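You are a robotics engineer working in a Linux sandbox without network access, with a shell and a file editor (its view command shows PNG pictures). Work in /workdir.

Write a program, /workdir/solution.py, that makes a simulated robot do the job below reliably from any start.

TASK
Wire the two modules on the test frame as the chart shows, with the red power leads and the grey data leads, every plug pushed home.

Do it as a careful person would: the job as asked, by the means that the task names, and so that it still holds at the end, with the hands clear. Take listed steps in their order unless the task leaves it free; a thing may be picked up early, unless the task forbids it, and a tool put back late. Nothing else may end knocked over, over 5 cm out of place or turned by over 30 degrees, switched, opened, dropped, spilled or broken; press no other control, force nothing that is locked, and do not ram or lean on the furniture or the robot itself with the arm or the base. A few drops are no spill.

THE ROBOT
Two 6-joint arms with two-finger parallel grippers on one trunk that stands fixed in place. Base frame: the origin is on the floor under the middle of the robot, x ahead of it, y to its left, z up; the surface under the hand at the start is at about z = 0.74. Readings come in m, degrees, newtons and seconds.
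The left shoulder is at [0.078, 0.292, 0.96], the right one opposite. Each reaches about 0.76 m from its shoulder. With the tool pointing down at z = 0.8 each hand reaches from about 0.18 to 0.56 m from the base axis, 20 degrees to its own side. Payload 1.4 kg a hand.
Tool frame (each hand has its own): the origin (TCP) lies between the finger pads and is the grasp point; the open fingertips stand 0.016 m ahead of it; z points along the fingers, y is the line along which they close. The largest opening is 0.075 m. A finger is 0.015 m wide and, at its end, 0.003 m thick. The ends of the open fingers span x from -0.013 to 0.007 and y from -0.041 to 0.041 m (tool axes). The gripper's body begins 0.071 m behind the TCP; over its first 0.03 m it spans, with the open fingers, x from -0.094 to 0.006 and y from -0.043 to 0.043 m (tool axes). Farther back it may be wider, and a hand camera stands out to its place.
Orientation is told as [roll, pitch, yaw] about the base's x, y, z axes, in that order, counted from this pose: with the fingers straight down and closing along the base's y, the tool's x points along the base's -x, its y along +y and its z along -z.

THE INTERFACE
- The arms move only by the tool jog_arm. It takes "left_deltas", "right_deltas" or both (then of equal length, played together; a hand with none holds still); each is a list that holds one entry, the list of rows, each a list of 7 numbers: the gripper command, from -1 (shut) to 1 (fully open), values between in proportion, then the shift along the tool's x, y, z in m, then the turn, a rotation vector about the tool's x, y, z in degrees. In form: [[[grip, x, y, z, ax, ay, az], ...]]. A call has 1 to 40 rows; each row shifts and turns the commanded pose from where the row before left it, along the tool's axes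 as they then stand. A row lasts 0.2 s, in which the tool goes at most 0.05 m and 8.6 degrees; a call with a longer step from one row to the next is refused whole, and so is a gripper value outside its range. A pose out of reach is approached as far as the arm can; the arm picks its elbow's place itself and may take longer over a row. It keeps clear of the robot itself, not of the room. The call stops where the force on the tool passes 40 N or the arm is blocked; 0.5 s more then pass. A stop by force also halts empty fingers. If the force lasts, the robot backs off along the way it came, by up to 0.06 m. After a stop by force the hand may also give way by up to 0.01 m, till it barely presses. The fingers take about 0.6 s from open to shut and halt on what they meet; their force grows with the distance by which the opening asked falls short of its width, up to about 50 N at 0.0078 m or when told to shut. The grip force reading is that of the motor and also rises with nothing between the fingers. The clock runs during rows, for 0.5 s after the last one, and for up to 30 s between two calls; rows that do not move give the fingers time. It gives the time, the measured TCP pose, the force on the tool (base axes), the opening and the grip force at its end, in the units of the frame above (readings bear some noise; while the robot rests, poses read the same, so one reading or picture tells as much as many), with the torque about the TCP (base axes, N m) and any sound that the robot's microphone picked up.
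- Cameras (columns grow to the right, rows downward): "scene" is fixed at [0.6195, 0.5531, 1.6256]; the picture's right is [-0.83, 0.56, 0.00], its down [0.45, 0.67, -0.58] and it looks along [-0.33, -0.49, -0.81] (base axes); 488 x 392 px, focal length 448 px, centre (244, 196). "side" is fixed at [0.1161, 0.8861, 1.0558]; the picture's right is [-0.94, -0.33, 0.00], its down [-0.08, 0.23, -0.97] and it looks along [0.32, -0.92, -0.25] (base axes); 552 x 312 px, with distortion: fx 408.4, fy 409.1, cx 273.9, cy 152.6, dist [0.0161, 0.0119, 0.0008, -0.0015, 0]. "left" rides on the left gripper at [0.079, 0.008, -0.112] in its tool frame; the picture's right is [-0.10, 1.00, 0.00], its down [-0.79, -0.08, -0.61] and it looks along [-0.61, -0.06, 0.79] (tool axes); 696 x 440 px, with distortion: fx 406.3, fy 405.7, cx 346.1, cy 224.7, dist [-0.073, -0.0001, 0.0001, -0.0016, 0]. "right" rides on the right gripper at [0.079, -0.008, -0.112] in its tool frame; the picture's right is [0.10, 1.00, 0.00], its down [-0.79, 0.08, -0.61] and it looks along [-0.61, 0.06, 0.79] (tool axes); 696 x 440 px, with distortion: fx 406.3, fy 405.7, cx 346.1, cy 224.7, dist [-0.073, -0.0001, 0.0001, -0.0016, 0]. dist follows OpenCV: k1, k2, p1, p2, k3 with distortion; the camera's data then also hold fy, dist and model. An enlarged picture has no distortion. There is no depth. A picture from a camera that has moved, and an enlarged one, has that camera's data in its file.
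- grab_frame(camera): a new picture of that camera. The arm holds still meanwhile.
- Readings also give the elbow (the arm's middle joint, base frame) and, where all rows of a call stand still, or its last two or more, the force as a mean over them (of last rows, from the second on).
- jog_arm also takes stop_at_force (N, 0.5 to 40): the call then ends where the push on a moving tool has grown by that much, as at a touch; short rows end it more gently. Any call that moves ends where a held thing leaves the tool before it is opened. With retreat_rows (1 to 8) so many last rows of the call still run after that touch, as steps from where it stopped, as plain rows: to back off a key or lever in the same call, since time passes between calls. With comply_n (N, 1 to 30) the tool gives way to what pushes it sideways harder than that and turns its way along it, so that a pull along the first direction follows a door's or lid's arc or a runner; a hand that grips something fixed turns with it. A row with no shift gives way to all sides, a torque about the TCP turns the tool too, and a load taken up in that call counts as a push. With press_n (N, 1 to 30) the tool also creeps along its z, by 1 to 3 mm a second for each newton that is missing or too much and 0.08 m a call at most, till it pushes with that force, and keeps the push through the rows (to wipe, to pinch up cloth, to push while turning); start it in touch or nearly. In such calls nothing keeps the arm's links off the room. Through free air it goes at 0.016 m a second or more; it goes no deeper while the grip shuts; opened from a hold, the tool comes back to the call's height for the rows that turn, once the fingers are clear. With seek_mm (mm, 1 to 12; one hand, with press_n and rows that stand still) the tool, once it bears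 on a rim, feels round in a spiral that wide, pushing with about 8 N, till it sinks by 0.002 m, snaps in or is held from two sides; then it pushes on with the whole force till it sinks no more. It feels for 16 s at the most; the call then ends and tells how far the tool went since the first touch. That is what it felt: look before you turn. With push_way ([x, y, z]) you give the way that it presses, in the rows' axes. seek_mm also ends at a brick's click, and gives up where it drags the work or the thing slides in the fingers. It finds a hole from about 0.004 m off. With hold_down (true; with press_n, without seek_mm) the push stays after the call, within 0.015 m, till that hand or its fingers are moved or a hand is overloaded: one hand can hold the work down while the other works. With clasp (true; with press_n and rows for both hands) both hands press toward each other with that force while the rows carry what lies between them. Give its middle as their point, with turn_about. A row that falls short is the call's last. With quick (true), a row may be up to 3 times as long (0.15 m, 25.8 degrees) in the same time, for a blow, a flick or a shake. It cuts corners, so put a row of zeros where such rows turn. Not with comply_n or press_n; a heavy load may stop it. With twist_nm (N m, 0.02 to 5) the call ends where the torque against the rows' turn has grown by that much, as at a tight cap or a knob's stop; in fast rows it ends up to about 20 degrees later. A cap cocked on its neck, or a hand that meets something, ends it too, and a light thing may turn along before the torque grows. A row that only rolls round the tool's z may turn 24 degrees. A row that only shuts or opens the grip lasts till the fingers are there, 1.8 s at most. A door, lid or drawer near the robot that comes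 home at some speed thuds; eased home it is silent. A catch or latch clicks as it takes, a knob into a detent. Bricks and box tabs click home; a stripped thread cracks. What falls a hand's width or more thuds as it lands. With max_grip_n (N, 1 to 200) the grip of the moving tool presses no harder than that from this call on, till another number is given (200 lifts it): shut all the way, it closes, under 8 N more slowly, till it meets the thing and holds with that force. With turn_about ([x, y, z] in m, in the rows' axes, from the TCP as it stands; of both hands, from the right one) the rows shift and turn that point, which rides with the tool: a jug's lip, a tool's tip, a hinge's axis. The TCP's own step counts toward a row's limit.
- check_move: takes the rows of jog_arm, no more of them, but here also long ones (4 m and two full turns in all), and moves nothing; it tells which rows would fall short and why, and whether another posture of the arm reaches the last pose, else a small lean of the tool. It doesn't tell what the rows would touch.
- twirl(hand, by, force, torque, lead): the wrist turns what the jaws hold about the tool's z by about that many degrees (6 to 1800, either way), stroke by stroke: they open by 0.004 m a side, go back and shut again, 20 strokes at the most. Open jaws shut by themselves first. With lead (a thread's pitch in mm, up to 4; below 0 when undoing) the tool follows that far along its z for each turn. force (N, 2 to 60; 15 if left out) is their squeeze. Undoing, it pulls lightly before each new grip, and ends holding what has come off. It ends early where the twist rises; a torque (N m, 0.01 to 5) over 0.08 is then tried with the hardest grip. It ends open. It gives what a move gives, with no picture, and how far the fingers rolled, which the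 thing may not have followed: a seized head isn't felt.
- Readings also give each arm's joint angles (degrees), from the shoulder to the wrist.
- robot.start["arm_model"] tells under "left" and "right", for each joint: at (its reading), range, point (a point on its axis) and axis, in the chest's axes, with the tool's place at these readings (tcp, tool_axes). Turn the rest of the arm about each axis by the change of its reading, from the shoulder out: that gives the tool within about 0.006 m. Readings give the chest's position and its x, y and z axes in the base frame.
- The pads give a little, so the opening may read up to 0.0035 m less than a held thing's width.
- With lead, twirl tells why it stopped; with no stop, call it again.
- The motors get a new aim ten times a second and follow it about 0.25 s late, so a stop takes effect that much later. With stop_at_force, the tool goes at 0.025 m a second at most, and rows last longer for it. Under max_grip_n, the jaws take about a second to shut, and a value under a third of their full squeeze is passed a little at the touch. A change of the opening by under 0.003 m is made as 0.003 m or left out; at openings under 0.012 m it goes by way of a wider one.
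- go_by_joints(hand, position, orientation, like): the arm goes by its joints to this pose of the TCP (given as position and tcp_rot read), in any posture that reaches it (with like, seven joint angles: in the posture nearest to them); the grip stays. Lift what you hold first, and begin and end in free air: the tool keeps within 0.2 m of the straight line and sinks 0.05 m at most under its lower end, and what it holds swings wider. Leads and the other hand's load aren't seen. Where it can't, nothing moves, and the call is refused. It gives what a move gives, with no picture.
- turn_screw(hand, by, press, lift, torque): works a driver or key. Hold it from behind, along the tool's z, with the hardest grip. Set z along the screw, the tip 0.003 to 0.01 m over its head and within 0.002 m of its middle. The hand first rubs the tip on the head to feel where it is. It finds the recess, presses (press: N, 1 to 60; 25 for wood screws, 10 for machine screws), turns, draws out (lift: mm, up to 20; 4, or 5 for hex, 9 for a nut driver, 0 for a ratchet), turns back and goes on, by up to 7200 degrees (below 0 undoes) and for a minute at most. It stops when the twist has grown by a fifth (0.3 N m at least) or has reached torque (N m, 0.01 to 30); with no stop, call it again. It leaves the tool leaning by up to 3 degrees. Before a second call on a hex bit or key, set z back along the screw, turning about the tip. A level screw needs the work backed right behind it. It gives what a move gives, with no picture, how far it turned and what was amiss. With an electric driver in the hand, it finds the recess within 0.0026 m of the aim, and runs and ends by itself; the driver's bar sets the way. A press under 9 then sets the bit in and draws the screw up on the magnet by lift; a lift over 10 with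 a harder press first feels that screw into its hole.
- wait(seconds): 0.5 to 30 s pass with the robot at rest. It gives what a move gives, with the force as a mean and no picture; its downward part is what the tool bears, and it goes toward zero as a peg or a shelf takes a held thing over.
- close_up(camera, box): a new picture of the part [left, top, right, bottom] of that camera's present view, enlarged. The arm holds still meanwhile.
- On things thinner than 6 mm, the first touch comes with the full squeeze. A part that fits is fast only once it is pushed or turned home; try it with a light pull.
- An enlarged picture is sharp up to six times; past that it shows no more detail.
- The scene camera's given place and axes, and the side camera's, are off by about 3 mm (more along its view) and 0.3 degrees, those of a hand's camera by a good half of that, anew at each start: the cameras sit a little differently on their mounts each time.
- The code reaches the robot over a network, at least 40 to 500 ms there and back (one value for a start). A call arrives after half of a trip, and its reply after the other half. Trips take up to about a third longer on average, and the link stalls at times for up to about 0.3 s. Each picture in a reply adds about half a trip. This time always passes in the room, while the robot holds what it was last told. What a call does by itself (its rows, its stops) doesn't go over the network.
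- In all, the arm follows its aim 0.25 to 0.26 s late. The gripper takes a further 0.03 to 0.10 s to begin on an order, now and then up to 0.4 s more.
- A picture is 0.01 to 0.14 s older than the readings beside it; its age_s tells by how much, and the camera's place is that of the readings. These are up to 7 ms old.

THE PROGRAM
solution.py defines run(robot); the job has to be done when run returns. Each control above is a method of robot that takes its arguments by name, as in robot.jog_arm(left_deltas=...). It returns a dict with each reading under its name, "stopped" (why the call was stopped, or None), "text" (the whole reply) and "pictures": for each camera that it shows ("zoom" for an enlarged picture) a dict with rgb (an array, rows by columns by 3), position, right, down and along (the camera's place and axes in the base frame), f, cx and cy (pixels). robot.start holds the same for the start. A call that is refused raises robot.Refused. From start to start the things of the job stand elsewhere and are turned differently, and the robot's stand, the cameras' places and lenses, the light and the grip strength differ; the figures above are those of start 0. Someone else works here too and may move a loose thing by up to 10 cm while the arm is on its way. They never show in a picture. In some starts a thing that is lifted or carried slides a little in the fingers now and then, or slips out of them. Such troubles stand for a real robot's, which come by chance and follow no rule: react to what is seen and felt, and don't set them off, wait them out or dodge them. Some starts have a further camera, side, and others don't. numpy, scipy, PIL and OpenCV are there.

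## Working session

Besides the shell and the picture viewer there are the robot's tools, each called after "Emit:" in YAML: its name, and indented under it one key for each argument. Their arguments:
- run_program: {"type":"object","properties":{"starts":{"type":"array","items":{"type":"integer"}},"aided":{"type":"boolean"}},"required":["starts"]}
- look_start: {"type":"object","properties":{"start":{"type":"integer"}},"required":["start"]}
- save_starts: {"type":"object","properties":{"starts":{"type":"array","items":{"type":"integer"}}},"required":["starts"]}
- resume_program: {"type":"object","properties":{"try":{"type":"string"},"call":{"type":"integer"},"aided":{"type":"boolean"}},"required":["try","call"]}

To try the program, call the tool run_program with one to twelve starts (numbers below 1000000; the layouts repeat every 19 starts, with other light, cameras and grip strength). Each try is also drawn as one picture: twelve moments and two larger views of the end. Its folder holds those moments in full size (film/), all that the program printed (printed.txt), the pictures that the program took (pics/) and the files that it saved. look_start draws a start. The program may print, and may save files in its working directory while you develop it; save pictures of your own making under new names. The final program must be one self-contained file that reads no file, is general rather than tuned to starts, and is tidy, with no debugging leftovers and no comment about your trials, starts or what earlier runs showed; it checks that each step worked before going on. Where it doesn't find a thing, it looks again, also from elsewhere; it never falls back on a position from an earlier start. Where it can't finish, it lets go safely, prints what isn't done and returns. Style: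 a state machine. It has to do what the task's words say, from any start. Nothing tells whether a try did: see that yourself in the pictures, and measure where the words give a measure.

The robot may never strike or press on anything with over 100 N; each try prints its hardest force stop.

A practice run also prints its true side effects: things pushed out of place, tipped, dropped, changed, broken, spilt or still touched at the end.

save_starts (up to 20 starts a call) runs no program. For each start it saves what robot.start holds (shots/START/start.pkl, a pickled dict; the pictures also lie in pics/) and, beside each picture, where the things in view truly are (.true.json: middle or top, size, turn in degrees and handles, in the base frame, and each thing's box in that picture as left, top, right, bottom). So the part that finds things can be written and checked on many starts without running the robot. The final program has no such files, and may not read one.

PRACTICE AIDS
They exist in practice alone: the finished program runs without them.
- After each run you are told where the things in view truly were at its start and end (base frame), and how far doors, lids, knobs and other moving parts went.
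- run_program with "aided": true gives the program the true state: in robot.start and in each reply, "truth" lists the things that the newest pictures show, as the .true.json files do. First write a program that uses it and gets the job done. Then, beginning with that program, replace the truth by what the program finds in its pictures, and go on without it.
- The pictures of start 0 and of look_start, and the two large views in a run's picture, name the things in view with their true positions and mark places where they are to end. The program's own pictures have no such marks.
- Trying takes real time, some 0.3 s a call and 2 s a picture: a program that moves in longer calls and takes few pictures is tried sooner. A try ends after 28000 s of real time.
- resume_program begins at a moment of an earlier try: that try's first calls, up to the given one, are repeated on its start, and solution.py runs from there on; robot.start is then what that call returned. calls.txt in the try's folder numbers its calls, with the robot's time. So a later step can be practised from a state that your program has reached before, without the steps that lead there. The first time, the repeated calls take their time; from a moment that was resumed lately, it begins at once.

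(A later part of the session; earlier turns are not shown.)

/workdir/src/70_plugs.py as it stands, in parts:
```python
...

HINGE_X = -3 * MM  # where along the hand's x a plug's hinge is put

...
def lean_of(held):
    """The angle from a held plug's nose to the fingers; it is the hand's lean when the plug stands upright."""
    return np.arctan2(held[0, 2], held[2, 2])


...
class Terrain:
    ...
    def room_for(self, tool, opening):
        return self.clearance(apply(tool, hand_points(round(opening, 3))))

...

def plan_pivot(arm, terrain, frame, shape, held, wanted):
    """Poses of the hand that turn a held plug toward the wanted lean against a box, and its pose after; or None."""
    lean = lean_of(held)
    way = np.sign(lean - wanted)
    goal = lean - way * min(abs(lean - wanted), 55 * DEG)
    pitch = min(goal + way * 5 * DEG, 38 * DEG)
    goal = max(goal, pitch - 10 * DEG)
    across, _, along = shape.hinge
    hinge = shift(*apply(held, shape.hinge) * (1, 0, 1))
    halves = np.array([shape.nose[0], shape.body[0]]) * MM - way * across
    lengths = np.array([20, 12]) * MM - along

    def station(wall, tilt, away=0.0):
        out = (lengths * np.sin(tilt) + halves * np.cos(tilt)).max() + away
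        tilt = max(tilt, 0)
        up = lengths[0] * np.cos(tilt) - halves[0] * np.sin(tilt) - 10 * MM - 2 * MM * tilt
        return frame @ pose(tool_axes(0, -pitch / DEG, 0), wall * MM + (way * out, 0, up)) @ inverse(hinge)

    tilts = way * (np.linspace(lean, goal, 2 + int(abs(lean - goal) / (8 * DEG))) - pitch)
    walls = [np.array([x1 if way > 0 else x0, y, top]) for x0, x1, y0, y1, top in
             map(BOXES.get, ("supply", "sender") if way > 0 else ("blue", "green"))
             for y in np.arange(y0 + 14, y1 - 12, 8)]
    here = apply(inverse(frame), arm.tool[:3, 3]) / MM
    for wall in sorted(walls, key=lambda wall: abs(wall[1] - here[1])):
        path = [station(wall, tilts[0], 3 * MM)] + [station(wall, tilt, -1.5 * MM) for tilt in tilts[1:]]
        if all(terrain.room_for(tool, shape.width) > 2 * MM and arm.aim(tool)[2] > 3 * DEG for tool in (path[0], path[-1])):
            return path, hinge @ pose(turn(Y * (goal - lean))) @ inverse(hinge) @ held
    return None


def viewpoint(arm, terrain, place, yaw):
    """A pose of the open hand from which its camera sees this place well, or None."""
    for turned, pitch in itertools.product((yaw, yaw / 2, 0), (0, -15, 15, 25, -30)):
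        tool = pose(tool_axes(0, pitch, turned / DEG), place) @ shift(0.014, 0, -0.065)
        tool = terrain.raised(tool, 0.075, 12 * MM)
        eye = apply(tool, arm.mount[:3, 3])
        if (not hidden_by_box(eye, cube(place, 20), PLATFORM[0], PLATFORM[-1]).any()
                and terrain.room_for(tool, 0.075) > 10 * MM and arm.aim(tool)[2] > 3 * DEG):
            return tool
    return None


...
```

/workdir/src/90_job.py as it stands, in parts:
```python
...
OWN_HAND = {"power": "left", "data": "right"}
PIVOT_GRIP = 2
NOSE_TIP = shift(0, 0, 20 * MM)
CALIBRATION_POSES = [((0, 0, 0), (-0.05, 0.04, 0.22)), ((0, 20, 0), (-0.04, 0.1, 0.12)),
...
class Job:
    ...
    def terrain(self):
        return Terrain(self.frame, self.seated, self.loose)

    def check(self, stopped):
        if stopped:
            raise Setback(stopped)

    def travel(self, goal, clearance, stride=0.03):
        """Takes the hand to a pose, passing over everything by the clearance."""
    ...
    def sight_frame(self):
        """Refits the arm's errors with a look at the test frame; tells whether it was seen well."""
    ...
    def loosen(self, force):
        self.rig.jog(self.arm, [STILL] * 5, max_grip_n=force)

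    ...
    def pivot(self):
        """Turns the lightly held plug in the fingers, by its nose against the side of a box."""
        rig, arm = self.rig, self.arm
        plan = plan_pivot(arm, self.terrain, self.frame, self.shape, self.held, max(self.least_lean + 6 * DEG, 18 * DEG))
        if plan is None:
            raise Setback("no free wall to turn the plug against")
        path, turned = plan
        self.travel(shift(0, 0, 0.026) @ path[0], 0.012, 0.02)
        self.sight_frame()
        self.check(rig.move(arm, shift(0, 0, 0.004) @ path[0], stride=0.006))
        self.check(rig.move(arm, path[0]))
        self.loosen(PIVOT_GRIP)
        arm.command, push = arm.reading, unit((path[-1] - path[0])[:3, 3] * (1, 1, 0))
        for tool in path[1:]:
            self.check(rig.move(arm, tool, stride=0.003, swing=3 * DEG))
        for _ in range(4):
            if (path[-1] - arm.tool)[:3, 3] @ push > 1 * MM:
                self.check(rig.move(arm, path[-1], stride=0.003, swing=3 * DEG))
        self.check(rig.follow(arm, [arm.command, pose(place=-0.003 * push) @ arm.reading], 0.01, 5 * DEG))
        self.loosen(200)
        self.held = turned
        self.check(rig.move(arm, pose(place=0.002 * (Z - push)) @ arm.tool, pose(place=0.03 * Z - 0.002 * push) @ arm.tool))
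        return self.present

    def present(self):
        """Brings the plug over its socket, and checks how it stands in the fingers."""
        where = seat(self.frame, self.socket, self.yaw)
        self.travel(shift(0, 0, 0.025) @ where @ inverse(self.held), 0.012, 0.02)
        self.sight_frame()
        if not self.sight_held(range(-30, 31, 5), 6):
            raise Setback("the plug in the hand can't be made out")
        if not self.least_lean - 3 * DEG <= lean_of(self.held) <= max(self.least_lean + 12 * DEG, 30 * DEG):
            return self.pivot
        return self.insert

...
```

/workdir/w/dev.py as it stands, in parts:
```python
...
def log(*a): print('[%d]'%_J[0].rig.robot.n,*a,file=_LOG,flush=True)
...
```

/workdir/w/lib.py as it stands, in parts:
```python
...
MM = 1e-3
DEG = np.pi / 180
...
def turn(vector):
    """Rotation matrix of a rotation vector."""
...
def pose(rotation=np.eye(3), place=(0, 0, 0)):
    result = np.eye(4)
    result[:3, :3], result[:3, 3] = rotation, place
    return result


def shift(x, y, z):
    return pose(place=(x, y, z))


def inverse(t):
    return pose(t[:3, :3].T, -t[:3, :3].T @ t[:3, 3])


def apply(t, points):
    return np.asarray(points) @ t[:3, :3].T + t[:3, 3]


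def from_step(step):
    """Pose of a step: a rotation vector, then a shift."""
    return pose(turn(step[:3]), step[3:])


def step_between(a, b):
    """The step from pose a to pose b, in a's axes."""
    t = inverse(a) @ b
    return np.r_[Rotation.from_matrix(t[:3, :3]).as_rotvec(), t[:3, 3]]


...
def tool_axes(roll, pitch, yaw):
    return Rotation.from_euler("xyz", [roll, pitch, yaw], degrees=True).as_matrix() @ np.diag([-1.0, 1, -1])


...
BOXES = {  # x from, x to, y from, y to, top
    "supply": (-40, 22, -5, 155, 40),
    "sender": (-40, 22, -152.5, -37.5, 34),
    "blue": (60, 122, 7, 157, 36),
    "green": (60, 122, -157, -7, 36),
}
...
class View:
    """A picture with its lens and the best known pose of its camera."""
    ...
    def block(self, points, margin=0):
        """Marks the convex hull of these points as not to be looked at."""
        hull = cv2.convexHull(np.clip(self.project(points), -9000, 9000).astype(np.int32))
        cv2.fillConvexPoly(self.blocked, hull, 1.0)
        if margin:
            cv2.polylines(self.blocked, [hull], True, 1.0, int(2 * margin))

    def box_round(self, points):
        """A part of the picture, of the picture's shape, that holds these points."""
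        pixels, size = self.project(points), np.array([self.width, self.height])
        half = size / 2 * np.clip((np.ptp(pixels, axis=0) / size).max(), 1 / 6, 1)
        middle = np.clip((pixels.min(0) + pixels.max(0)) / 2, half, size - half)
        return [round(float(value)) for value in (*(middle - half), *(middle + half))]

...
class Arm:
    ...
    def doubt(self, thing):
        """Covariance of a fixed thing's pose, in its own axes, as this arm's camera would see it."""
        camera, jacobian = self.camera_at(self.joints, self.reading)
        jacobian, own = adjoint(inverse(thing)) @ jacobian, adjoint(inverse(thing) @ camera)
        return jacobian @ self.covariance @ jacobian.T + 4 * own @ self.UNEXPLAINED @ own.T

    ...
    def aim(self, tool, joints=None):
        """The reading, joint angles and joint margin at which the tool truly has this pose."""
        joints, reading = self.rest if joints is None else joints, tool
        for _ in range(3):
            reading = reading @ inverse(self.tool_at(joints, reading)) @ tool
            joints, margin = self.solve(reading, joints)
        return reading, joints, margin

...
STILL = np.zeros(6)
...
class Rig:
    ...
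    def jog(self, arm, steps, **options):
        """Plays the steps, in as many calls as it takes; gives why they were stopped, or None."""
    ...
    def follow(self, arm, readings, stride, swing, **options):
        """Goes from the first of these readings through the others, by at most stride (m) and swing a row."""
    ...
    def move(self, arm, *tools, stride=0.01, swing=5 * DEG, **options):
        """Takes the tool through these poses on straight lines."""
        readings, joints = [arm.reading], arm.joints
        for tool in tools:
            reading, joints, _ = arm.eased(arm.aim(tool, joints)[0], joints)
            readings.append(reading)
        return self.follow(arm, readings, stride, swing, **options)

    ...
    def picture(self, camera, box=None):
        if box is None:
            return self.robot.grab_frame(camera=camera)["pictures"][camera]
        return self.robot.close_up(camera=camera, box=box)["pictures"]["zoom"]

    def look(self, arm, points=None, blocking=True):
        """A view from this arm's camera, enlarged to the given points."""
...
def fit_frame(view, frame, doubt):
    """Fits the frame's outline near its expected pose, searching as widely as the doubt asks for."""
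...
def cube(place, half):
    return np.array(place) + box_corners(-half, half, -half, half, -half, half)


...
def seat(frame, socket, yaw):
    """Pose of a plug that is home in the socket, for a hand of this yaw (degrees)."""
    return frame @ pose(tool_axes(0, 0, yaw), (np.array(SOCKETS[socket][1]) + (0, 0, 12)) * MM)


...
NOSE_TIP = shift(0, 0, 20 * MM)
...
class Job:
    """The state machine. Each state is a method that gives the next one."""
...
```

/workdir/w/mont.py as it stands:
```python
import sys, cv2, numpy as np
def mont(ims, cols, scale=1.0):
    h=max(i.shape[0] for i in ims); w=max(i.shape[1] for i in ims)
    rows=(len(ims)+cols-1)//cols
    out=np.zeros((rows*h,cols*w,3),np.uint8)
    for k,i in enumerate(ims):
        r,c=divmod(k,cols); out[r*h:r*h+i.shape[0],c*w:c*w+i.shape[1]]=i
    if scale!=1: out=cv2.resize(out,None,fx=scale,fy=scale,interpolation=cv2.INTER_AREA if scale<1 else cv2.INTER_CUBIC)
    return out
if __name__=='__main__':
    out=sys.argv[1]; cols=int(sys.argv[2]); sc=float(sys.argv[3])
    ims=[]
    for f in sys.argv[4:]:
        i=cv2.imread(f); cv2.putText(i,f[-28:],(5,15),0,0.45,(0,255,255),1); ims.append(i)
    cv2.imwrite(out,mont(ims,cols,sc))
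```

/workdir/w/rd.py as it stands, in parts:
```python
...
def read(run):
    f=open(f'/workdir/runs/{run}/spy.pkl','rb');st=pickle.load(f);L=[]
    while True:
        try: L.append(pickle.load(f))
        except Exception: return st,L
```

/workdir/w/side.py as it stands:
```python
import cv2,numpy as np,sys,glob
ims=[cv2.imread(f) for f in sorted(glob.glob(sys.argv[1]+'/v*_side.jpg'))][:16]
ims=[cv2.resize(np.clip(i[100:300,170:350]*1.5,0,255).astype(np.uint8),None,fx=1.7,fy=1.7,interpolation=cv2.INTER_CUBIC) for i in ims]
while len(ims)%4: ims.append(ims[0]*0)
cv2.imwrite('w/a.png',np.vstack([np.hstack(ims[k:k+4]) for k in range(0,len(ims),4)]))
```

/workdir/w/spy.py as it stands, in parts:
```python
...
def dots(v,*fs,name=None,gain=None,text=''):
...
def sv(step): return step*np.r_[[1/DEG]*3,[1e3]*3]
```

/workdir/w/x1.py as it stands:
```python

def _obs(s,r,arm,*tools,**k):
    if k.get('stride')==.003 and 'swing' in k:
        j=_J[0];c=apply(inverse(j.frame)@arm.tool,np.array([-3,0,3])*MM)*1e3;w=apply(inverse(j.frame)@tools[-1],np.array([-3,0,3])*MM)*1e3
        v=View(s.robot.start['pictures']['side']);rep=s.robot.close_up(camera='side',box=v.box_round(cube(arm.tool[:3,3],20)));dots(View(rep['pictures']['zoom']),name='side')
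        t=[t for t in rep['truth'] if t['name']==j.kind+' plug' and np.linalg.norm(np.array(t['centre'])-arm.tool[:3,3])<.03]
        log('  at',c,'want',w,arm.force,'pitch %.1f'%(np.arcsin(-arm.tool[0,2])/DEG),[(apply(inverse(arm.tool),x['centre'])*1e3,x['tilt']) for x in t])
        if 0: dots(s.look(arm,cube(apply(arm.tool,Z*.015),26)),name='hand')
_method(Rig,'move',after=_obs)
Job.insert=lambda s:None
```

```bash
cd /workdir && python3 - <<'E'
s=open('src/70_plugs.py').read()
a=s.index('def plan_pivot(');b=s.index('def viewpoint(')
s=s[:a]+'''def plan_pivot(arm, terrain, frame, shape, held, wanted):
    """How to turn a held plug toward the wanted lean against the back of a box; None if there is no room.

    The nose meets the wall first; then the fingers come to rest on the wall's top edge and rock upright
    on it. Gives the hand's poses before they touch, those after, and the plug's pose in the hand at the end.
    """
    hinge, rest = apply(held, shape.hinge) * (1, 0, 1), np.array([5.5, 0, 10]) * MM
    corners = np.array([(shape.nose[0], 0, 20), (shape.body[0], 0, 12)]) * MM - shape.hinge

    def out(tilt):
        return (corners @ turn(Y * tilt)[0]).max()

    def lean_on_wall(pitch):
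        tilts = np.arange(-10, 60) * DEG
        return pitch + np.interp((rest - hinge) @ turn(-Y * pitch)[0], list(map(out, tilts)), tilts)

    def hand(edge, pitch, point):
        return frame @ pose(tool_axes(0, -pitch / DEG, 0), edge) @ shift(*-point)

    def paths(edge, pitches):
        first, last = lean_of(held) - pitches[0], lean_on_wall(pitches[0]) - pitches[0]
        tilts = np.linspace(first, last, 2 + int(abs(first - last) / (8 * DEG)))
        drops = np.array([corners[0] @ turn(Y * tilt)[2] for tilt in tilts])
        deepest = drops[-1] - (rest - hinge) @ turn(-Y * pitches[0])[2]
        depths = np.interp(tilts, [last, max(last, 30 * DEG) + DEG], [deepest, 13 * MM])
        free = [hand(edge + (out(tilt) + 3 * MM * (tilt == first), 0, drop - depth), pitches[0], hinge)
                for tilt, drop, depth in zip(tilts[:-1], drops, depths)]
        return free, [hand(edge, pitch, rest) for pitch in pitches]

    here = apply(inverse(frame), arm.tool[:3, 3])
    edges = [np.array([x1, y, top]) * MM for _, x1, y0, y1, top in (BOXES["supply"], BOXES["sender"])
             for y in np.arange(y0 + 18, y1 - 16, 6)]
    least = next((pitch for pitch in np.arange(0, 30) * DEG if lean_on_wall(pitch) >= wanted), 30 * DEG)
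    for end in least + np.arange(0, 13, 4) * DEG:
        start = max(end, min(lean_of(held) - 42 * DEG, 45 * DEG))
        pitches = np.linspace(start, end, 2 + int((start - end) / (9 * DEG)))
        for edge in sorted(edges, key=lambda edge: abs(edge[1] - here[1])):
            free, resting = paths(edge, pitches)
            if all(terrain.room_for(pose(place=4 * MM * frame[:3, 0]) @ tool, shape.width) > 1 * MM
                   and arm.aim(tool)[2] > 2 * DEG for tool in (resting[0], resting[-1])):
                swing = pose(turn(Y * (lean_on_wall(end) - lean_of(held))))
                return free, resting, shift(*hinge) @ swing @ shift(*-hinge) @ held
    return None


'''+s[b:]
s=s.replace("HINGE_X = -3 * MM","HINGE_X = -2.5 * MM")
open('src/70_plugs.py','w').write(s)
s=open('src/90_job.py').read()
a=s.index('        path, turned = plan');b=s.index('    def present(self):')
s=s[:a]+'''        free, resting, turned = plan
        self.travel(shift(0, 0, 0.03) @ free[0], 0.012, 0.02)
        self.sight_frame()
        self.check(rig.move(arm, shift(0, 0, 0.006) @ free[0], stride=0.006))
        self.loosen(1)
        self.check(rig.move(arm, free[0], stride=0.003))
        arm.command = arm.reading
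        for tool in free[1:] + [tool @ shift(3 * MM, 0, -0.5 * MM) for tool in resting + resting[-1:]]:
            self.check(rig.move(arm, tool, stride=0.003, swing=2 * DEG))
        away = 0.003 * self.frame[:3, 0]
        self.check(rig.follow(arm, [arm.command, pose(place=away) @ arm.reading], 0.01, 5 * DEG))
        self.loosen(200)
        self.held = turned
        self.check(rig.move(arm, pose(place=away + 0.004 * Z) @ arm.tool, pose(place=away + 0.04 * Z) @ arm.tool))
        return self.present

'''+s[b:]
s=s.replace("PIVOT_GRIP = 2\n","").replace("max(self.least_lean + 6 * DEG, 18 * DEG))","self.least_lean)")
open('src/90_job.py','w').write(s)
E
sed -i 's/np.array(\[-3,0,3\])/np.array([5.5,0,10])/g' w/x1.py; EXTRA=w/x1.py w/b 030_start0 44
```

```text
(no output)
```

Emit:
resume_program:
  try: "030_start0"
  call: 44
  aided: true

```text
start 0: the program ran to its end; ended at 111 s after 30 calls; force stops 0; side effects: tw grey1 a is still touched; tw grey1 is still touched; picture: runs/031_start0/film.png
truly, at the start (base frame, m): red power lead middle [0.411, 0.375, 0.743]; power plug middle [0.296, 0.388, 0.746], turned -86.0 degrees; power plug middle [0.299, 0.346, 0.746], turned -86.0 degrees; red power lead middle [0.39, 0.228, 0.743]; power plug middle [0.293, 0.249, 0.746], turned -116.0 degrees; power plug middle [0.274, 0.212, 0.746], turned -116.0 degrees; grey data lead middle [0.495, -0.204, 0.743]; data plug middle [0.387, -0.182, 0.746], turned -99.0 degrees; data plug middle [0.381, -0.223, 0.746], turned -99.0 degrees; grey data lead middle [0.336, -0.208, 0.744]; data plug middle [0.247, -0.153, 0.746], turned -64.0 degrees; data plug middle [0.266, -0.19, 0.746], turned -64.0 degrees; wiring chart middle [0.71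, -0.032, 0.873], turned -102.0 degrees
truly, at the end (base frame, m): red power lead middle [0.411, 0.375, 0.743]; power plug middle [0.296, 0.388, 0.746], turned -86.0 degrees; power plug middle [0.299, 0.346, 0.746], turned -86.0 degrees; red power lead middle [0.39, 0.228, 0.743]; power plug middle [0.293, 0.249, 0.746], turned -116.0 degrees; power plug middle [0.274, 0.212, 0.746], turned -116.0 degrees; grey data lead middle [0.496, -0.201, 0.743]; data plug middle [0.386, -0.167, 0.746], turned -105.0 degrees; data plug middle [0.393, -0.199, 0.746], turned -118.0 degrees; grey data lead middle [0.442, -0.167, 0.778]; data plug middle [0.469, -0.089, 0.813], turned -90.0 degrees; data plug middle [0.319, -0.176, 0.746], turned -46.0 degrees; wiring chart middle [0.71, -0.032, 0.873], turned -102.0 degrees; relay middle [0.355, 0.545, 0.752], turned -89.0 degrees; fuse middle [0.275, 0.595, 0.752], turned -87.0 degrees; fuse middle [0.275, 0.65, 0.752], turned -91.0 degrees
```

```bash
cd /workdir && r=$(ls -d runs/* | tail -1); cat $r/log.txt; python3 w/side.py $r
```

```text
[44] pivot right green OUT
[46]   frame 0 [-0.1 -0.1 -0.1  0.9 -0.7  0.1] 0.80 122
[48]   jog {'max_grip_n': 1} [-1.1 -0.5 -0.6] 25.8  
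[51]   at [  34.6 -134.4   37.9] want [  32.1 -134.5   38.1] [ 2.7  0.5 -1. ] pitch -34.4 [(array([ 2.8,  1.2, 14.2]), 40)]
[53]   at [  32.6 -133.3   40.6] want [  28.3 -134.5   38.3] [ 2.8  0.7 -1.3] pitch -34.9 [(array([ 1.8,  1.1, 14.6]), 36)]
[55]   at [  29.3 -133.6   39.6] want [  25.  -134.5   36.4] [ 4.   1.5 -0.2] pitch -34.9 [(array([-0. ,  1.4, 15.8]), 29)]
[57]   at [  24.8 -132.7   36.1] want [  19.2 -134.5   32.8] [ 3.5 -0.9  2.3] pitch -34.7 [(array([-1.7,  1.4, 16.3]), 19)]
[59]   at [  22.  -133.2   31.7] want [  19.1 -134.5   33.2] [ 1.2 -1.5  2.2] pitch -26.2 [(array([-4.3,  2. , 17.8]), 19)]
[61]   at [  21.3 -133.8   30.6] want [  19.  -134.5   33.6] [ 0.  -0.8  1.7] pitch -17.4 [(array([-6.6,  2.6, 17.6]), 22)]
[63]   at [  21.2 -133.9   32.1] want [  19.  -134.5   34.1] [ 1.9 -1.2  2.7] pitch -8.6 [(array([-7.5,  2.6, 18.1]), 24)]
[65]   at [  20.8 -134.3   32.9] want [  19.  -134.5   34.5] [1.6 0.1 4.1] pitch -0.6 [(array([-9.8,  2. , 17.1]), 26)]
[66]   jog {} [9.1 1.2 2.3] 25.8  
[67]   at [  20.7 -134.2   33.3] want [  19.  -134.5   34.5] [9.1 1.2 2.3] pitch -0.4 [(array([-9.9,  1.8, 17.4]), 27)]
[69]   jog {'max_grip_n': 200} [ 3.4  1.9 -0.1] 25.0  
[70] present right green OUT
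[72]   frame 10 [-0.1 -0.1  0.1  0.   0.1 -0.2] 0.96 90
[73]   plug 11 [467.6 -91.5 811.6] [168.4  85.7 -11.8] 0.96 81 0.2s
[73]   held lean 28.8 [-5.  -0.  18.2] open 25.0
```

View /workdir/w/a.png

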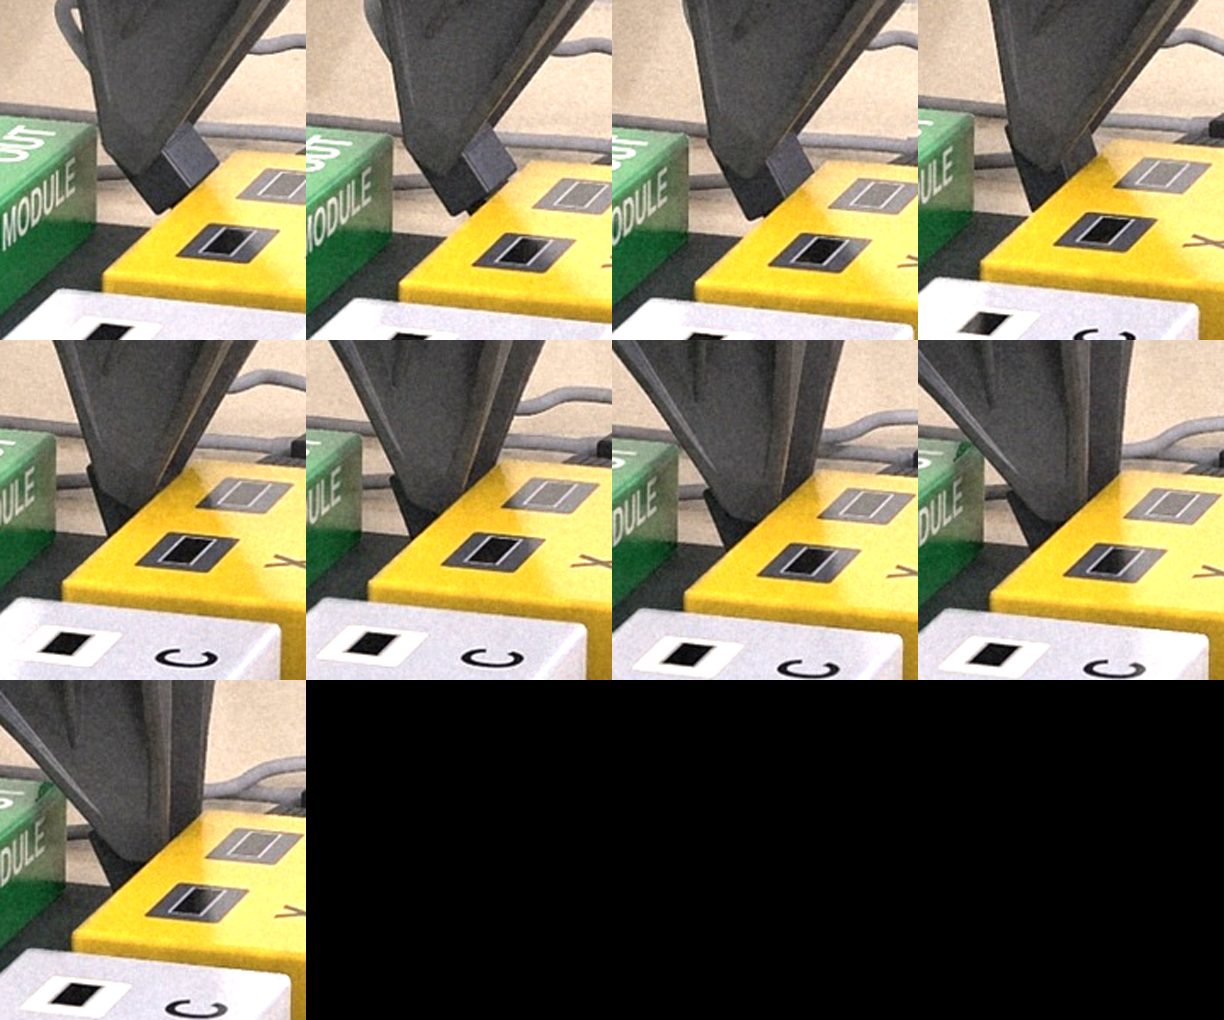

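```bash
cd /workdir && sed -i 's/HINGE_X = -2.5 \* MM/HINGE_X = -2 * MM/; s/for pitch in np.arange(0, 30) \* DEG if lean_on_wall/for pitch in np.arange(-6, 30) * DEG if lean_on_wall/; s/for end in least + np.arange(0, 13, 4) \* DEG/for end in least + np.arange(0, 16, 3) * DEG/' src/70_plugs.py && w/b 023_start0 35
```

```text
(no output)
```

Emit:
resume_program:
  try: "023_start0"
  call: 35
  aided: true

```text
start 0: the program ran to its end; ended at 306 s after 175 calls; force stops 0; side effects: tw grey1 b is still touched; tw grey1 is still touched; picture: runs/032_start0/film.png
truly, at the start (base frame, m): red power lead middle [0.411, 0.375, 0.743]; power plug middle [0.296, 0.388, 0.746], turned -86.0 degrees; power plug middle [0.299, 0.346, 0.746], turned -86.0 degrees; red power lead middle [0.39, 0.228, 0.743]; power plug middle [0.293, 0.249, 0.746], turned -116.0 degrees; power plug middle [0.274, 0.212, 0.746], turned -116.0 degrees; grey data lead middle [0.495, -0.204, 0.743]; data plug middle [0.387, -0.182, 0.746], turned -99.0 degrees; data plug middle [0.381, -0.223, 0.746], turned -99.0 degrees; grey data lead middle [0.336, -0.208, 0.744]; data plug middle [0.247, -0.153, 0.746], turned -64.0 degrees; data plug middle [0.266, -0.19, 0.746], turned -64.0 degrees; wiring chart middle [0.71, -0.032, 0.873], turned -102.0 degrees
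truly, at the end (base frame, m): red power lead middle [0.411, 0.375, 0.743]; power plug middle [0.296, 0.388, 0.746], turned -86.0 degrees; power plug middle [0.299, 0.346, 0.746], turned -86.0 degrees; red power lead middle [0.39, 0.228, 0.743]; power plug middle [0.293, 0.249, 0.746], turned -116.0 degrees; power plug middle [0.274, 0.212, 0.746], turned -116.0 degrees; grey data lead middle [0.495, -0.198, 0.743]; data plug middle [0.385, -0.165, 0.746], turned -106.0 degrees; data plug middle [0.389, -0.195, 0.746], turned -114.0 degrees; grey data lead middle [0.472, 0.038, 0.806]; data plug middle [0.472, -0.09, 0.789], turned -91.0 degrees; data plug middle [0.468, 0.17, 0.793], turned -90.0 degrees; wiring chart middle [0.71, -0.032, 0.873], turned -102.0 degrees
A data plug is home in green OUT.
A data plug is home in X.
Setback: the plug doesn't go in
```

```bash
cd /workdir && r=$(ls -d runs/* | tail -1); grep -v 'frame\|max_grip' $r/log.txt | cut -c1-150
```

```text
[35] inspect right 
[37]   plug 0 [ 246.  -154.5  744.3] [-153.6    2.     0. ] 0.89 109 0.4s
[37]   plug 1 [ 245.9 -154.5  744.4] [-153.6    1.9    0. ] 0.87 107 0.1s
[37]   grasp (0, 20, 4.5, 0) 0.0s
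[37] take right 
[39]   plug 2 [ 246. -155.  745.] [-153.6   -0.5   -0.8] 0.97 114 0.2s
[39]   grasp (0, 15, 4.5, -1) 0.0s
[41]   jog {'stop_at_force': 10} [1.  0.  3.1] 37.8  
[44]   plug 3 [ 247.5 -155.7  767.3] [-152.2   -3.7   -0.8] 0.99 98 0.2s
[44]   held lean 78.3 [ 6.  -0.1 14.5] open 25.2
[44] assign right 
[44] pivot right green OUT
[59]   jog {} [8.9 0.3 5. ] 25.8  
[62] present right green OUT
[65]   plug 6 [468.5 -93.  815.5] [172.   79.9  -8.3] 0.97 79 0.2s
[65]   held lean 28.5 [-7.1 -0.  17.5] open 25.0
[65] insert right green OUT
[67]   plug 7 [470.6 -92.7 801.9] [-177.9   85.7    2.3] 0.90 74 0.2s
[67]   held lean 32.9 [-6.6 -0.1 16.9] open 25.0
[67]   miss [  0.1   4.4   0.3   0.4  -0.3 -13.6] [ 2.5  1.9 -0.3]
[70]   plug 9 [469.9 -92.5 796.2] [-171.6   86.8    8.7] 0.82 66 0.2s
[70]   held lean 36.2 [-6.4 -0.1 16.5] open 25.0
[70]   miss [ 0.4  3.2  0.4  0.7 -0.2 -8.3] [-4.1 -2.3  1.5]
[71]   jog {'press_n': 28} [-10.7  -3.5  28.8] 25.0  
[72]   jog {'press_n': 1} [-0.8 -0.3  0.6] 25.0  
[73]   plug 11 [469.9 -94.3 796.2] [-23.2  88.3 156.9] 0.92 76 0.2s
[73]   held lean 31.6 [-6.3 -0.1 16.9] open 25.0
[73]   miss [ 0.6 -1.4 -0.2 -0.  -0.1 -8.1] [-0.8 -0.3  0.6]
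[77]   plug 13 [470.8 -93.1 795.8] [129.2  89.5 -51.3] 0.96 79 0.2s
[77]   held lean 30.8 [-6.5 -0.  17.1] open 25.0
[77]   miss [-0.6  0.5 -0.8 -0.4  1.5 -7.7] [-4.6 -3.1  1.5]
[81]   plug 15 [469.8 -93.2 796.6] [-179.    85.8    1.7] 0.90 74 0.2s
[81]   held lean 34.3 [-6.3 -0.1 16.8] open 25.0
[81]   miss [ 0.   4.2  0.7  1.3 -0.3 -8.7] [-1.1 -1.7  1.3]
[85]   plug 17 [469.9 -93.7 796.1] [-55.3  89.9 124.8] 0.83 68 0.2s
[85]   held lean 36.6 [-6.1 -0.1 16.4] open 25.0
[85]   miss [-0.   0.   0.1 -0.2 -0.4 -8.1] [-0.1 -0.1  1. ]
[86]   jog {'press_n': 28} [-14.2  -3.3  27.5] 25.0  
[87]   jog {'press_n': 1} [ 2.   2.8 -1.3] 25.0  
[88]   plug 19 [470.  -94.7 797.5] [-11.1  88.1 168.9] 0.82 67 0.2s
[88]   held lean 34.8 [-6.2 -0.1 16.6] open 25.0
[88]   miss [ 0.3 -1.7 -0.3 -0.3 -0.2 -8.9] [ 2.   2.8 -1.3]
[92]   plug 21 [469.2 -92.4 796.1] [  12.4   86.6 -168.1] 0.94 78 0.2s
[92]   held lean 32.2 [-6.2 -0.1 16.7] open 25.0
[92]   miss [-0.9 -3.3 -0.7 -0.4  2.1 -8.1] [-2.2 -0.4  4. ]
[96]   plug 23 [471.  -95.1 795.2] [-157.1   88.9   23.9] 0.97 80 0.2s
[96]   held lean 32.1 [-6.3 -0.  17. ] open 25.0
[96]   miss [ 0.3  1.1  0.8 -0.4 -0.8 -7.2] [-1.2  0.9  2.9]
[97]   jog {'press_n': 28} [-12.   -2.7  28.3] 25.0 snap 
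[98]   jog {'press_n': 1} [-2.8 -1.1 -0.4] 25.0 snap 
[98] release right green OUT
[100] choose right green OUT
[100] survey right green OUT
[102]   truth [ 0.4 -0.2  0.7] -106.0 90
[102]   truth [ 0.4 -0.2  0.7] -120.0 90
[102]   truth [ 0.3 -0.2  0.7] -42.0 90
[103] inspect right green OUT
[105]   plug 27 [ 273.7 -182.3  745.8] [-131.7    1.5    0.5] 0.96 117 0.4s
[105]   plug 28 [ 273.7 -182.3  745.9] [-131.7    1.4    0.5] 0.96 116 0.1s
[105]   grasp (0, 20, 4.5, 1) 0.0s
[105] take right green OUT
[107]   plug 29 [ 273.1 -182.5  745.6] [-131.6    0.3   -0.2] 0.82 96 0.2s
[107]   grasp (0, 15, 4.5, 0) 0.0s
[109]   jog {'stop_at_force': 10} [2.4 2.6 0.9] 38.0 snap 
[112]   plug 30 [ 272.3 -182.6  770.7] [-132.     0.1   -0.3] 0.88 86 0.2s
[112]   held lean 75.3 [ 6.1  0.  13.1] open 25.2
[112] assign right green OUT
[112] pivot right X
[130] present right X
[133]   plug 33 [368.4 -32.2 811.1] [-175.8   85.1    3.9] 0.98 79 0.3s
[133]   held lean 22.9 [-6.2 -0.  17.3] open 25.0
[133] insert right X
[135]   plug 34 [369.9 -32.2 801.1] [-166.3   88.4   14. ] 0.98 80 0.2s
[135]   held lean 24.2 [-5.5 -0.1 16.6] open 25.0
[135]   miss [  0.4   1.7   0.4   0.7  -1.  -14.6] [0.9 1.3 0.3]
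[138]   plug 36 [369.5 -31.4 794.1] [-18.3  89.6 161.4] 0.95 77 0.2s
[138]   held lean 23.9 [-5.7 -0.  16.8] open 25.0
[138]   miss [ 0.1 -0.2 -0.1  0.2 -0.5 -8. ] [-3.3 -4.   0.9]
[139]   jog {'press_n': 28} [-6.6 -2.7 28.1] 25.0 snap 
[140]   jog {'press_n': 1} [-2.4 -1.   0.1] 25.0 snap 
[140] release right X
[142] choose right X
[142] unplug right X
[149] present left blue IN
[152]   plug 40 [469.1 168.5 807.1] [-180.    58.7   -0.6] 0.63 57 0.2s
[152]   held lean 40.8 [-2.9  0.1 19.9] open 25.2
[152] pivot left blue IN
[160]   jog {} [ 2.   0.1 13.6] 25.8 pop 
[161]   jog {} [ 5.1 -0.4 19.4] 25.8 pop 
[164] present left blue IN
[167]   plug 43 [462.5 167.6 820.2] [  -0.4   81.  -179.8] 0.90 69 0.2s
[167]   held lean 12.0 [-4.3  0.  12.4] open 25.2
[167] insert left blue IN
[169]   plug 44 [469.  168.5 804.7] [  16.4   89.2 -164. ] 0.80 60 0.1s
[169]   held lean 11.8 [-3.1  0.2 10. ] open 25.2
[169]   miss [ -0.1  -0.7  -0.1   0.8  -0.2 -16.8] [-6.2  1.   0.8]
[172]   plug 46 [467.  167.4 799.2] [104.1  89.  -76.6] 0.87 66 0.2s
[172]   held lean 11.9 [-1.2  0.3  7.1] open 25.2
[172]   miss [ -0.9   0.3  -0.4   3.1  -0.8 -11.6] [-0.2 -0.5  4. ]
[176]   plug 48 [465.7 169.  800.3] [-31.1  89.2 149.3] 0.81 60 0.2s
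[176]   held lean 10.9 [0.  0.5 5. ] open 25.2
[176]   miss [  0.6  -0.6   0.8   4.2  -0.3 -13. ] [ 1.4 -1.   6.2]
[178]   jog {} [-8.2  1.1  2.5] 25.2 pop 
[179]   jog {} [ 1.2  0.  12.2] 25.2 pop 
[180]   plug 50 [470.4 167.7 796.8] [-159.6   86.8   21.4] 0.90 68 0.2s
[180]   held lean 12.2 [-2.1  0.2  8.6] open 25.2
[180]   miss [ 1.3  3.1  1.4  1.7 -1.  -9.8] [ 1.2  0.  12.2]
[183]   jog {} [-9.7  0.9  7.3] 25.2 pop 
[184]   plug 52 [470.2 168.1 796.8] [  23.8   88.6 -157.2] 0.86 66 0.2s
[184]   held lean 11.7 [-2.4  0.2  9.1] open 25.2
[184]   miss [-0.4 -1.  -0.5  1.3 -0.9 -9.3] [-9.7  0.9  7.3]
[185]   jog {} [-10.4   0.9   1.1] 25.2 pop 
[186]   jog {} [-11.   -0.4  -1.2] 25.2 pop 
[187]   jog {} [-10.   -0.8   1.8] 25.2 pop 
[188]   plug 54 [468.7 170.1 800.4] [-83.2  89.2  97.1] 0.79 60 0.1s
[188]   held lean 11.8 [-0.5  0.3  5.8] open 25.2
[188]   miss [  1.    0.3   0.8   3.6   0.5 -12.3] [-10.   -0.8   1.8]
[192]   plug 56 [486.9 167.6 798.2] [  12.8   81.8 -169.2] 0.71 51 0.2s
[192]   held lean 7.7 [0.6 0.1 4. ] open 25.2
[192]   miss [ -1.7  -8.1  -2.  -21.1   1.  -10.8] [-1.   1.3  1.3]
[195]   jog {} [ 5.6 -0.9 13.6] 25.2 pop 
[196]   plug 58 [466.5 168.4 799.4] [179.3  83.7  -1.2] 0.89 68 0.2s
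[196]   held lean 10.5 [0.  0.8 5.1] open 25.2
[196]   miss [  0.    5.9  -0.4   3.6   0.3 -13.1] [ 5.6 -0.9 13.6]
[199]   jog {} [ 2.3  0.3 11.3] 25.2 pop 
[200]   plug 60 [463.6 167.7 799.4] [  45.7   88.9 -134.9] 0.85 64 0.2s
[200]   held lean 9.6 [0.9 0.5 3.4] open 25.2
[200]   miss [ -0.7  -1.   -0.5   4.9   0.5 -13.1] [ 2.3  0.3 11.3]
[203]   jog {} [ 2.7 -0.8 13.7] 25.2 pop 
[204]   plug 62 [464.6 169.6 797.5] [-178.4   77.5    1.7] 0.70 57 0.2s
[204]   held lean 20.4 [2.  1.  4.8] open 25.2
[204]   miss [  0.5  12.3   0.3   9.    1.1 -11.5] [ 2.7 -0.8 13.7]
[205]   jog {} [-4.2  0.7  8.1] 25.2 pop 
[206]   jog {} [-2.4 -0.5 12.3] 25.2 pop 
[207]   jog {} [-9.9  1.2 23.9] 25.2 pop 
[208]   plug 64 [463.4 168.3 793.9] [-11.6  83.9 169.6] 0.71 55 0.2s
[208]   held lean 18.3 [-1.1 -0.7  6.6] open 25.2
[208]   miss [ 1.4 -6.1  1.6  5.4 -1.1 -7.6] [-9.9  1.2 23.9]
[209]   jog {} [-12.4   2.6  14.7] 25.2 pop 
[209] recover left blue IN
```

```bash
cd /workdir && r=runs/032_start0; python3 w/mont.py w/a.png 3 0.75 $r/v006* $r/v009* $r/v017* $r/v036* $r/v040* $r/v043* $r/v044* $r/v046* $r/v048*
```

```text
(no output)
```

View /workdir/w/a.png

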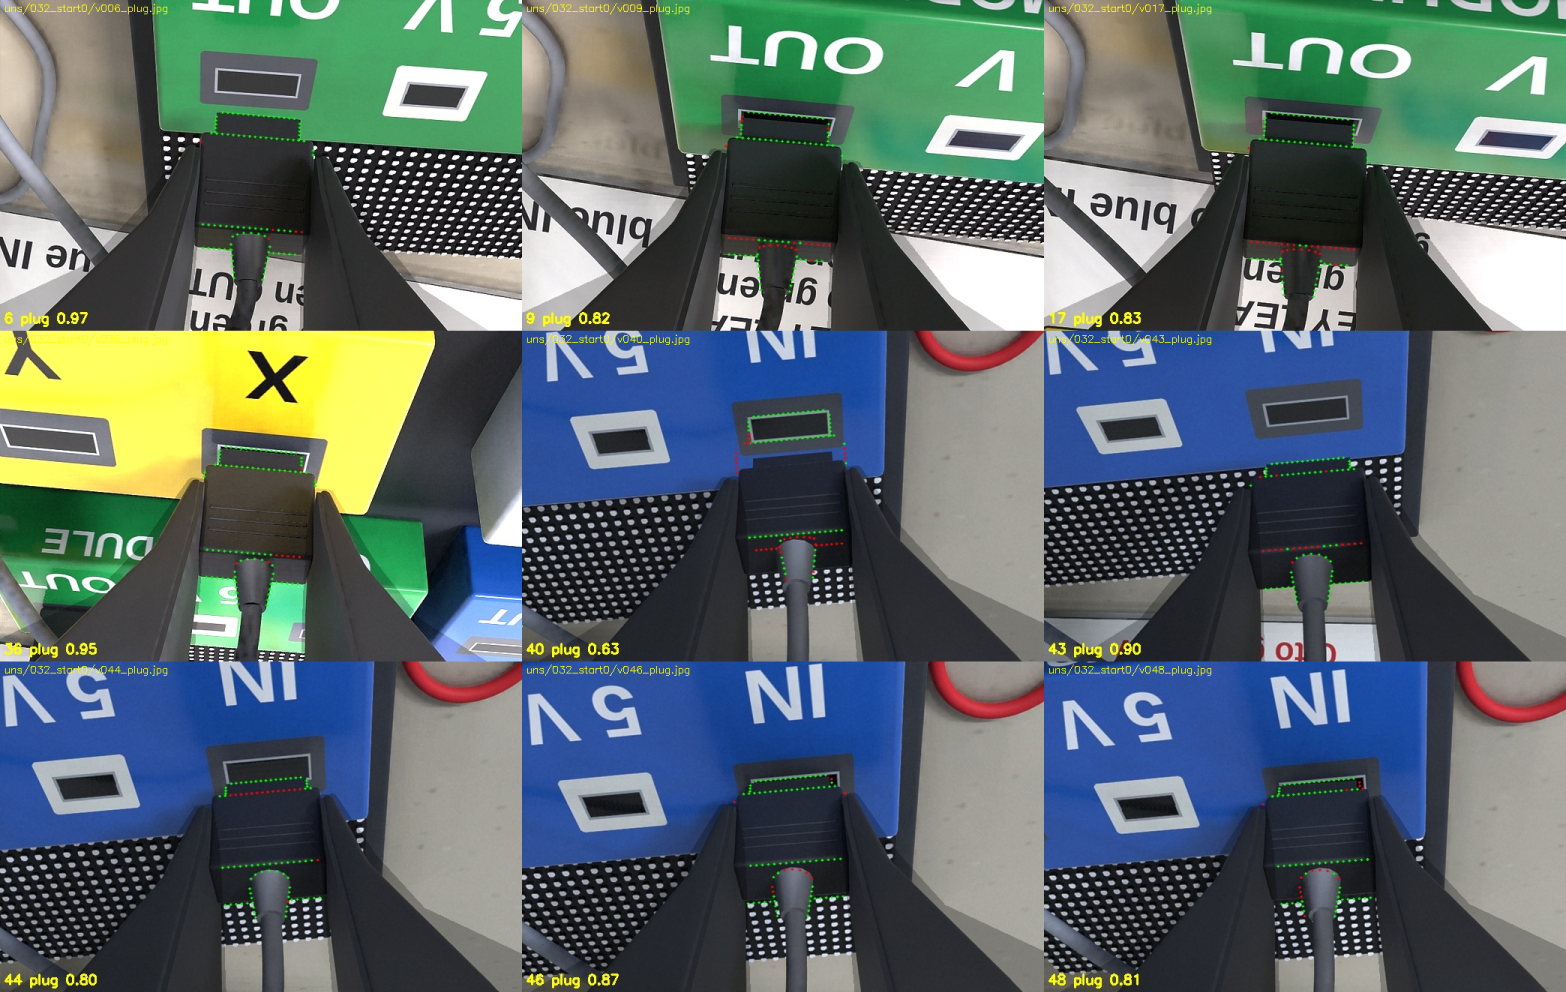

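```bash
cd /workdir && cat > w/x2.py <<'E'

def _ins(s):
    rig,arm=s.rig,s.arm
    tip=seat(s.frame,s.socket,s.yaw)@NOSE_TIP
    def side():
        v=View(rig.robot.start['pictures']['side']);dots(View(rig.picture('side',v.box_round(cube(tip[:3,3]+Z*.012,10)))),name='side')
    def where():
        view=rig.look(arm,cube(apply(arm.tool@s.held,Z*4*MM),26))
        for hull in s.shape.hulls: view.block(apply(arm.tool@s.held,hull),4)
        f=fit_frame(view,s.frame,arm.doubt(s.frame))
        m=step_between(seat(f.pose,s.socket,s.yaw)@NOSE_TIP,arm.tool@s.held@NOSE_TIP);m2=step_between(tip,arm.tool@s.held@NOSE_TIP)
        log('  where',sv(m),'read',sv(m2)[3:],arm.force,rig.heard);return m
    for dx in (-3,-2,-1,3,2,1,0):
        aim=tip@shift(dx*MM,0,0)
        for k in range(3):
            for h in (13,8.5): rig.move(arm,shift(0,0,h*MM)@aim@inverse(s.held@NOSE_TIP),stride=.003)
            m=where();m[3]-=dx*MM
            if np.abs(m[3:5]).max()<.5*MM: break
            aim=aim@from_step(-.6*m*(0,0,0,1,1,0))
        log('TRY',dx);down=(arm.tool[:3,:3].T@-Z).tolist()
        rig.jog(arm,[STILL]*6,press_n=6,push_way=down);where();side()
        rig.jog(arm,[STILL]*6,press_n=14,push_way=down);where();side()
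        rig.jog(arm,[STILL]*4,press_n=1,push_way=down)
        rig.move(arm,shift(0,0,.008)@arm.tool,stride=.003)
Job.insert=_ins
E
EXTRA=w/x2.py w/b 032_start0 65
```

```text
(no output)
```

Emit:
resume_program:
  try: "032_start0"
  call: 30
  aided: true

```text
start 0: the program ran to its end; ended at 170 s after 109 calls; force stops 0; side effects: none; picture: runs/033_start0/film.png
truly, at the start (base frame, m): red power lead middle [0.411, 0.375, 0.743]; power plug middle [0.296, 0.388, 0.746], turned -86.0 degrees; power plug middle [0.299, 0.346, 0.746], turned -86.0 degrees; red power lead middle [0.39, 0.228, 0.743]; power plug middle [0.293, 0.249, 0.746], turned -116.0 degrees; power plug middle [0.274, 0.212, 0.746], turned -116.0 degrees; grey data lead middle [0.495, -0.204, 0.743]; data plug middle [0.387, -0.182, 0.746], turned -99.0 degrees; data plug middle [0.381, -0.223, 0.746], turned -99.0 degrees; grey data lead middle [0.336, -0.208, 0.744]; data plug middle [0.247, -0.153, 0.746], turned -64.0 degrees; data plug middle [0.266, -0.19, 0.746], turned -64.0 degrees; wiring chart middle [0.71, -0.032, 0.873], turned -102.0 degrees
truly, at the end (base frame, m): red power lead middle [0.411, 0.375, 0.743]; power plug middle [0.296, 0.388, 0.746], turned -86.0 degrees; power plug middle [0.299, 0.346, 0.746], turned -86.0 degrees; red power lead middle [0.39, 0.228, 0.743]; power plug middle [0.293, 0.249, 0.746], turned -116.0 degrees; power plug middle [0.274, 0.212, 0.746], turned -116.0 degrees; grey data lead middle [0.495, -0.204, 0.743]; data plug middle [0.387, -0.182, 0.746], turned -99.0 degrees; data plug middle [0.381, -0.223, 0.746], turned -99.0 degrees; grey data lead middle [0.336, -0.208, 0.744]; data plug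 middle [0.247, -0.153, 0.746], turned -64.0 degrees; data plug middle [0.266, -0.19, 0.746], turned -64.0 degrees; wiring chart middle [0.71, -0.032, 0.873], turned -102.0 degrees; hub board middle [0.435, 0.625, 0.75], turned -87.0 degrees
```

```bash
cd /workdir && head -c 600 runs/032_start0/calls.txt; r=$(ls -d runs/* | tail -1); grep -v 'frame\|max_grip' $r/log.txt | cut -c1-150 | head -20
```

```text
1 2.5 s jog_arm
2 5.2 s jog_arm
3 5.4 s grab_frame
4 5.8 s close_up
5 7.5 s jog_arm
6 7.7 s close_up
7 11.5 s jog_arm
8 11.7 s grab_frame
9 14.8 s jog_arm
10 15.0 s grab_frame
11 18.8 s jog_arm
12 19.0 s grab_frame
13 21.6 s jog_arm
14 21.8 s grab_frame
15 25.5 s jog_arm
16 25.7 s grab_frame
17 29.5 s jog_arm
18 29.7 s grab_frame
19 34.3 s jog_arm
20 34.5 s close_up
21 38.6 s jog_arm
22 38.8 s grab_frame
23 41.7 s jog_arm
24 41.9 s grab_frame
25 45.6 s jog_arm
26 45.8 s grab_frame
27 48.6 s jog_arm
28 48.8 s grab_frame
29 52.6 s jog_arm
30 52.8 s grab_frame
31 57.0 s jog_arm
32 57.2 s grab_fra[69]   where [-0.2  0.3 -1.2 -2.3  2.6 -8.8] read [-3.1  0.4 -9. ] [0.1 1.  1.4] 
[72]   where [ -0.1   0.1  -0.2  -3.3   0.3 -10.3] read [ -3.8  -1.4 -10.4] [-0.6  1.2  1.8] 
[72] TRY -3
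[73]   jog {'press_n': 6} [-1.2  0.2  2.7] 0.0  
[74]   where [-0.1  0.1 -0.1 -2.9 -1.   7.2] read [-3.3 -3.1  7.5] [-1.2  0.2  2.7] 
[76]   jog {'press_n': 14} [-2.  -0.3 14.7] 0.0  
[77]   where [-0.  -0.1 -0.2 -3.1 -1.   7.2] read [-3.4 -3.4  8.6] [-2.  -0.3 14.7] 
[79]   jog {'press_n': 1} [-2.9 -0.5  2.3] 0.0  
[83]   where [ 0.   0.   0.1 -2.7  0.1 -8.9] read [-2.4  0.1 -8.8] [-4.7 -3.6  1. ] 
[86]   where [ -0.1   0.    0.   -2.3   1.  -10.9] read [ -2.4   0.2 -10.9] [-0.7  0.4  1.2] 
[89]   where [-0.3  0.4 -0.4 -0.8  1.  -9.4] read [-1.3 -0.8 -9.4] [-0.2 -0.4  0.8] 
[89] TRY -2
[90]   jog {'press_n': 6} [0.8 1.1 5.3] 0.0  
[91]   where [-0.3  0.3 -0.4 -0.6 -0.   7.3] read [-1.3 -1.8  7.5] [0.8 1.1 5.3] 
[93]   jog {'press_n': 14} [-3.6 -0.1 16. ] 0.0  
[94]   where [-0.4  0.2 -0.5 -0.8  0.   7.3] read [-1.  -2.6  8.9] [-3.6 -0.1 16. ] 
[96]   jog {'press_n': 1} [-0.9  0.3  2.4] 0.0  
[100]   where [ -0.1   0.    0.1  -0.9  -0.  -10.5] read [ -0.7  -0.2 -10.4] [ 0.1 -0.4 -0.2] 
[100] TRY -1
[101]   jog {'press_n': 6} [ 0.  -0.1  0.5] 0.0  
```

Emit:
resume_program:
  try: "032_start0"
  call: 65
  aided: true

```text
start 0: the program ran to its end; ended at 208 s after 105 calls; force stops 0; side effects: tw grey1 a is still touched; tw grey1 is still touched; picture: runs/034_start0/film.png
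truly, at the start (base frame, m): red power lead middle [0.411, 0.375, 0.743]; power plug middle [0.296, 0.388, 0.746], turned -86.0 degrees; power plug middle [0.299, 0.346, 0.746], turned -86.0 degrees; red power lead middle [0.39, 0.228, 0.743]; power plug middle [0.293, 0.249, 0.746], turned -116.0 degrees; power plug middle [0.274, 0.212, 0.746], turned -116.0 degrees; grey data lead middle [0.495, -0.204, 0.743]; data plug middle [0.387, -0.182, 0.746], turned -99.0 degrees; data plug middle [0.381, -0.223, 0.746], turned -99.0 degrees; grey data lead middle [0.336, -0.208, 0.744]; data plug middle [0.247, -0.153, 0.746], turned -64.0 degrees; data plug middle [0.266, -0.19, 0.746], turned -64.0 degrees; wiring chart middle [0.71, -0.032, 0.873], turned -102.0 degrees
truly, at the end (base frame, m): red power lead middle [0.411, 0.375, 0.743]; power plug middle [0.296, 0.388, 0.746], turned -86.0 degrees; power plug middle [0.299, 0.346, 0.746], turned -86.0 degrees; red power lead middle [0.39, 0.228, 0.743]; power plug middle [0.293, 0.249, 0.746], turned -116.0 degrees; power plug middle [0.274, 0.212, 0.746], turned -116.0 degrees; grey data lead middle [0.496, -0.201, 0.743]; data plug middle [0.385, -0.165, 0.746], turned -107.0 degrees; data plug middle [0.395, -0.198, 0.746], turned -120.0 degrees; grey data lead middle [0.405, -0.163, 0.773]; data plug middle [0.472, -0.09, 0.8], turned -90.0 degrees; data plug middle [0.268, -0.183, 0.746], turned -36.0 degrees; wiring chart middle [0.71, -0.032, 0.873], turned -102.0 degrees; relay middle [0.355, 0.545, 0.752], turned -89.0 degrees; fuse middle [0.275, 0.595, 0.752], turned -87.0 degrees; fuse middle [0.275, 0.65, 0.752], turned -91.0 degrees
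```

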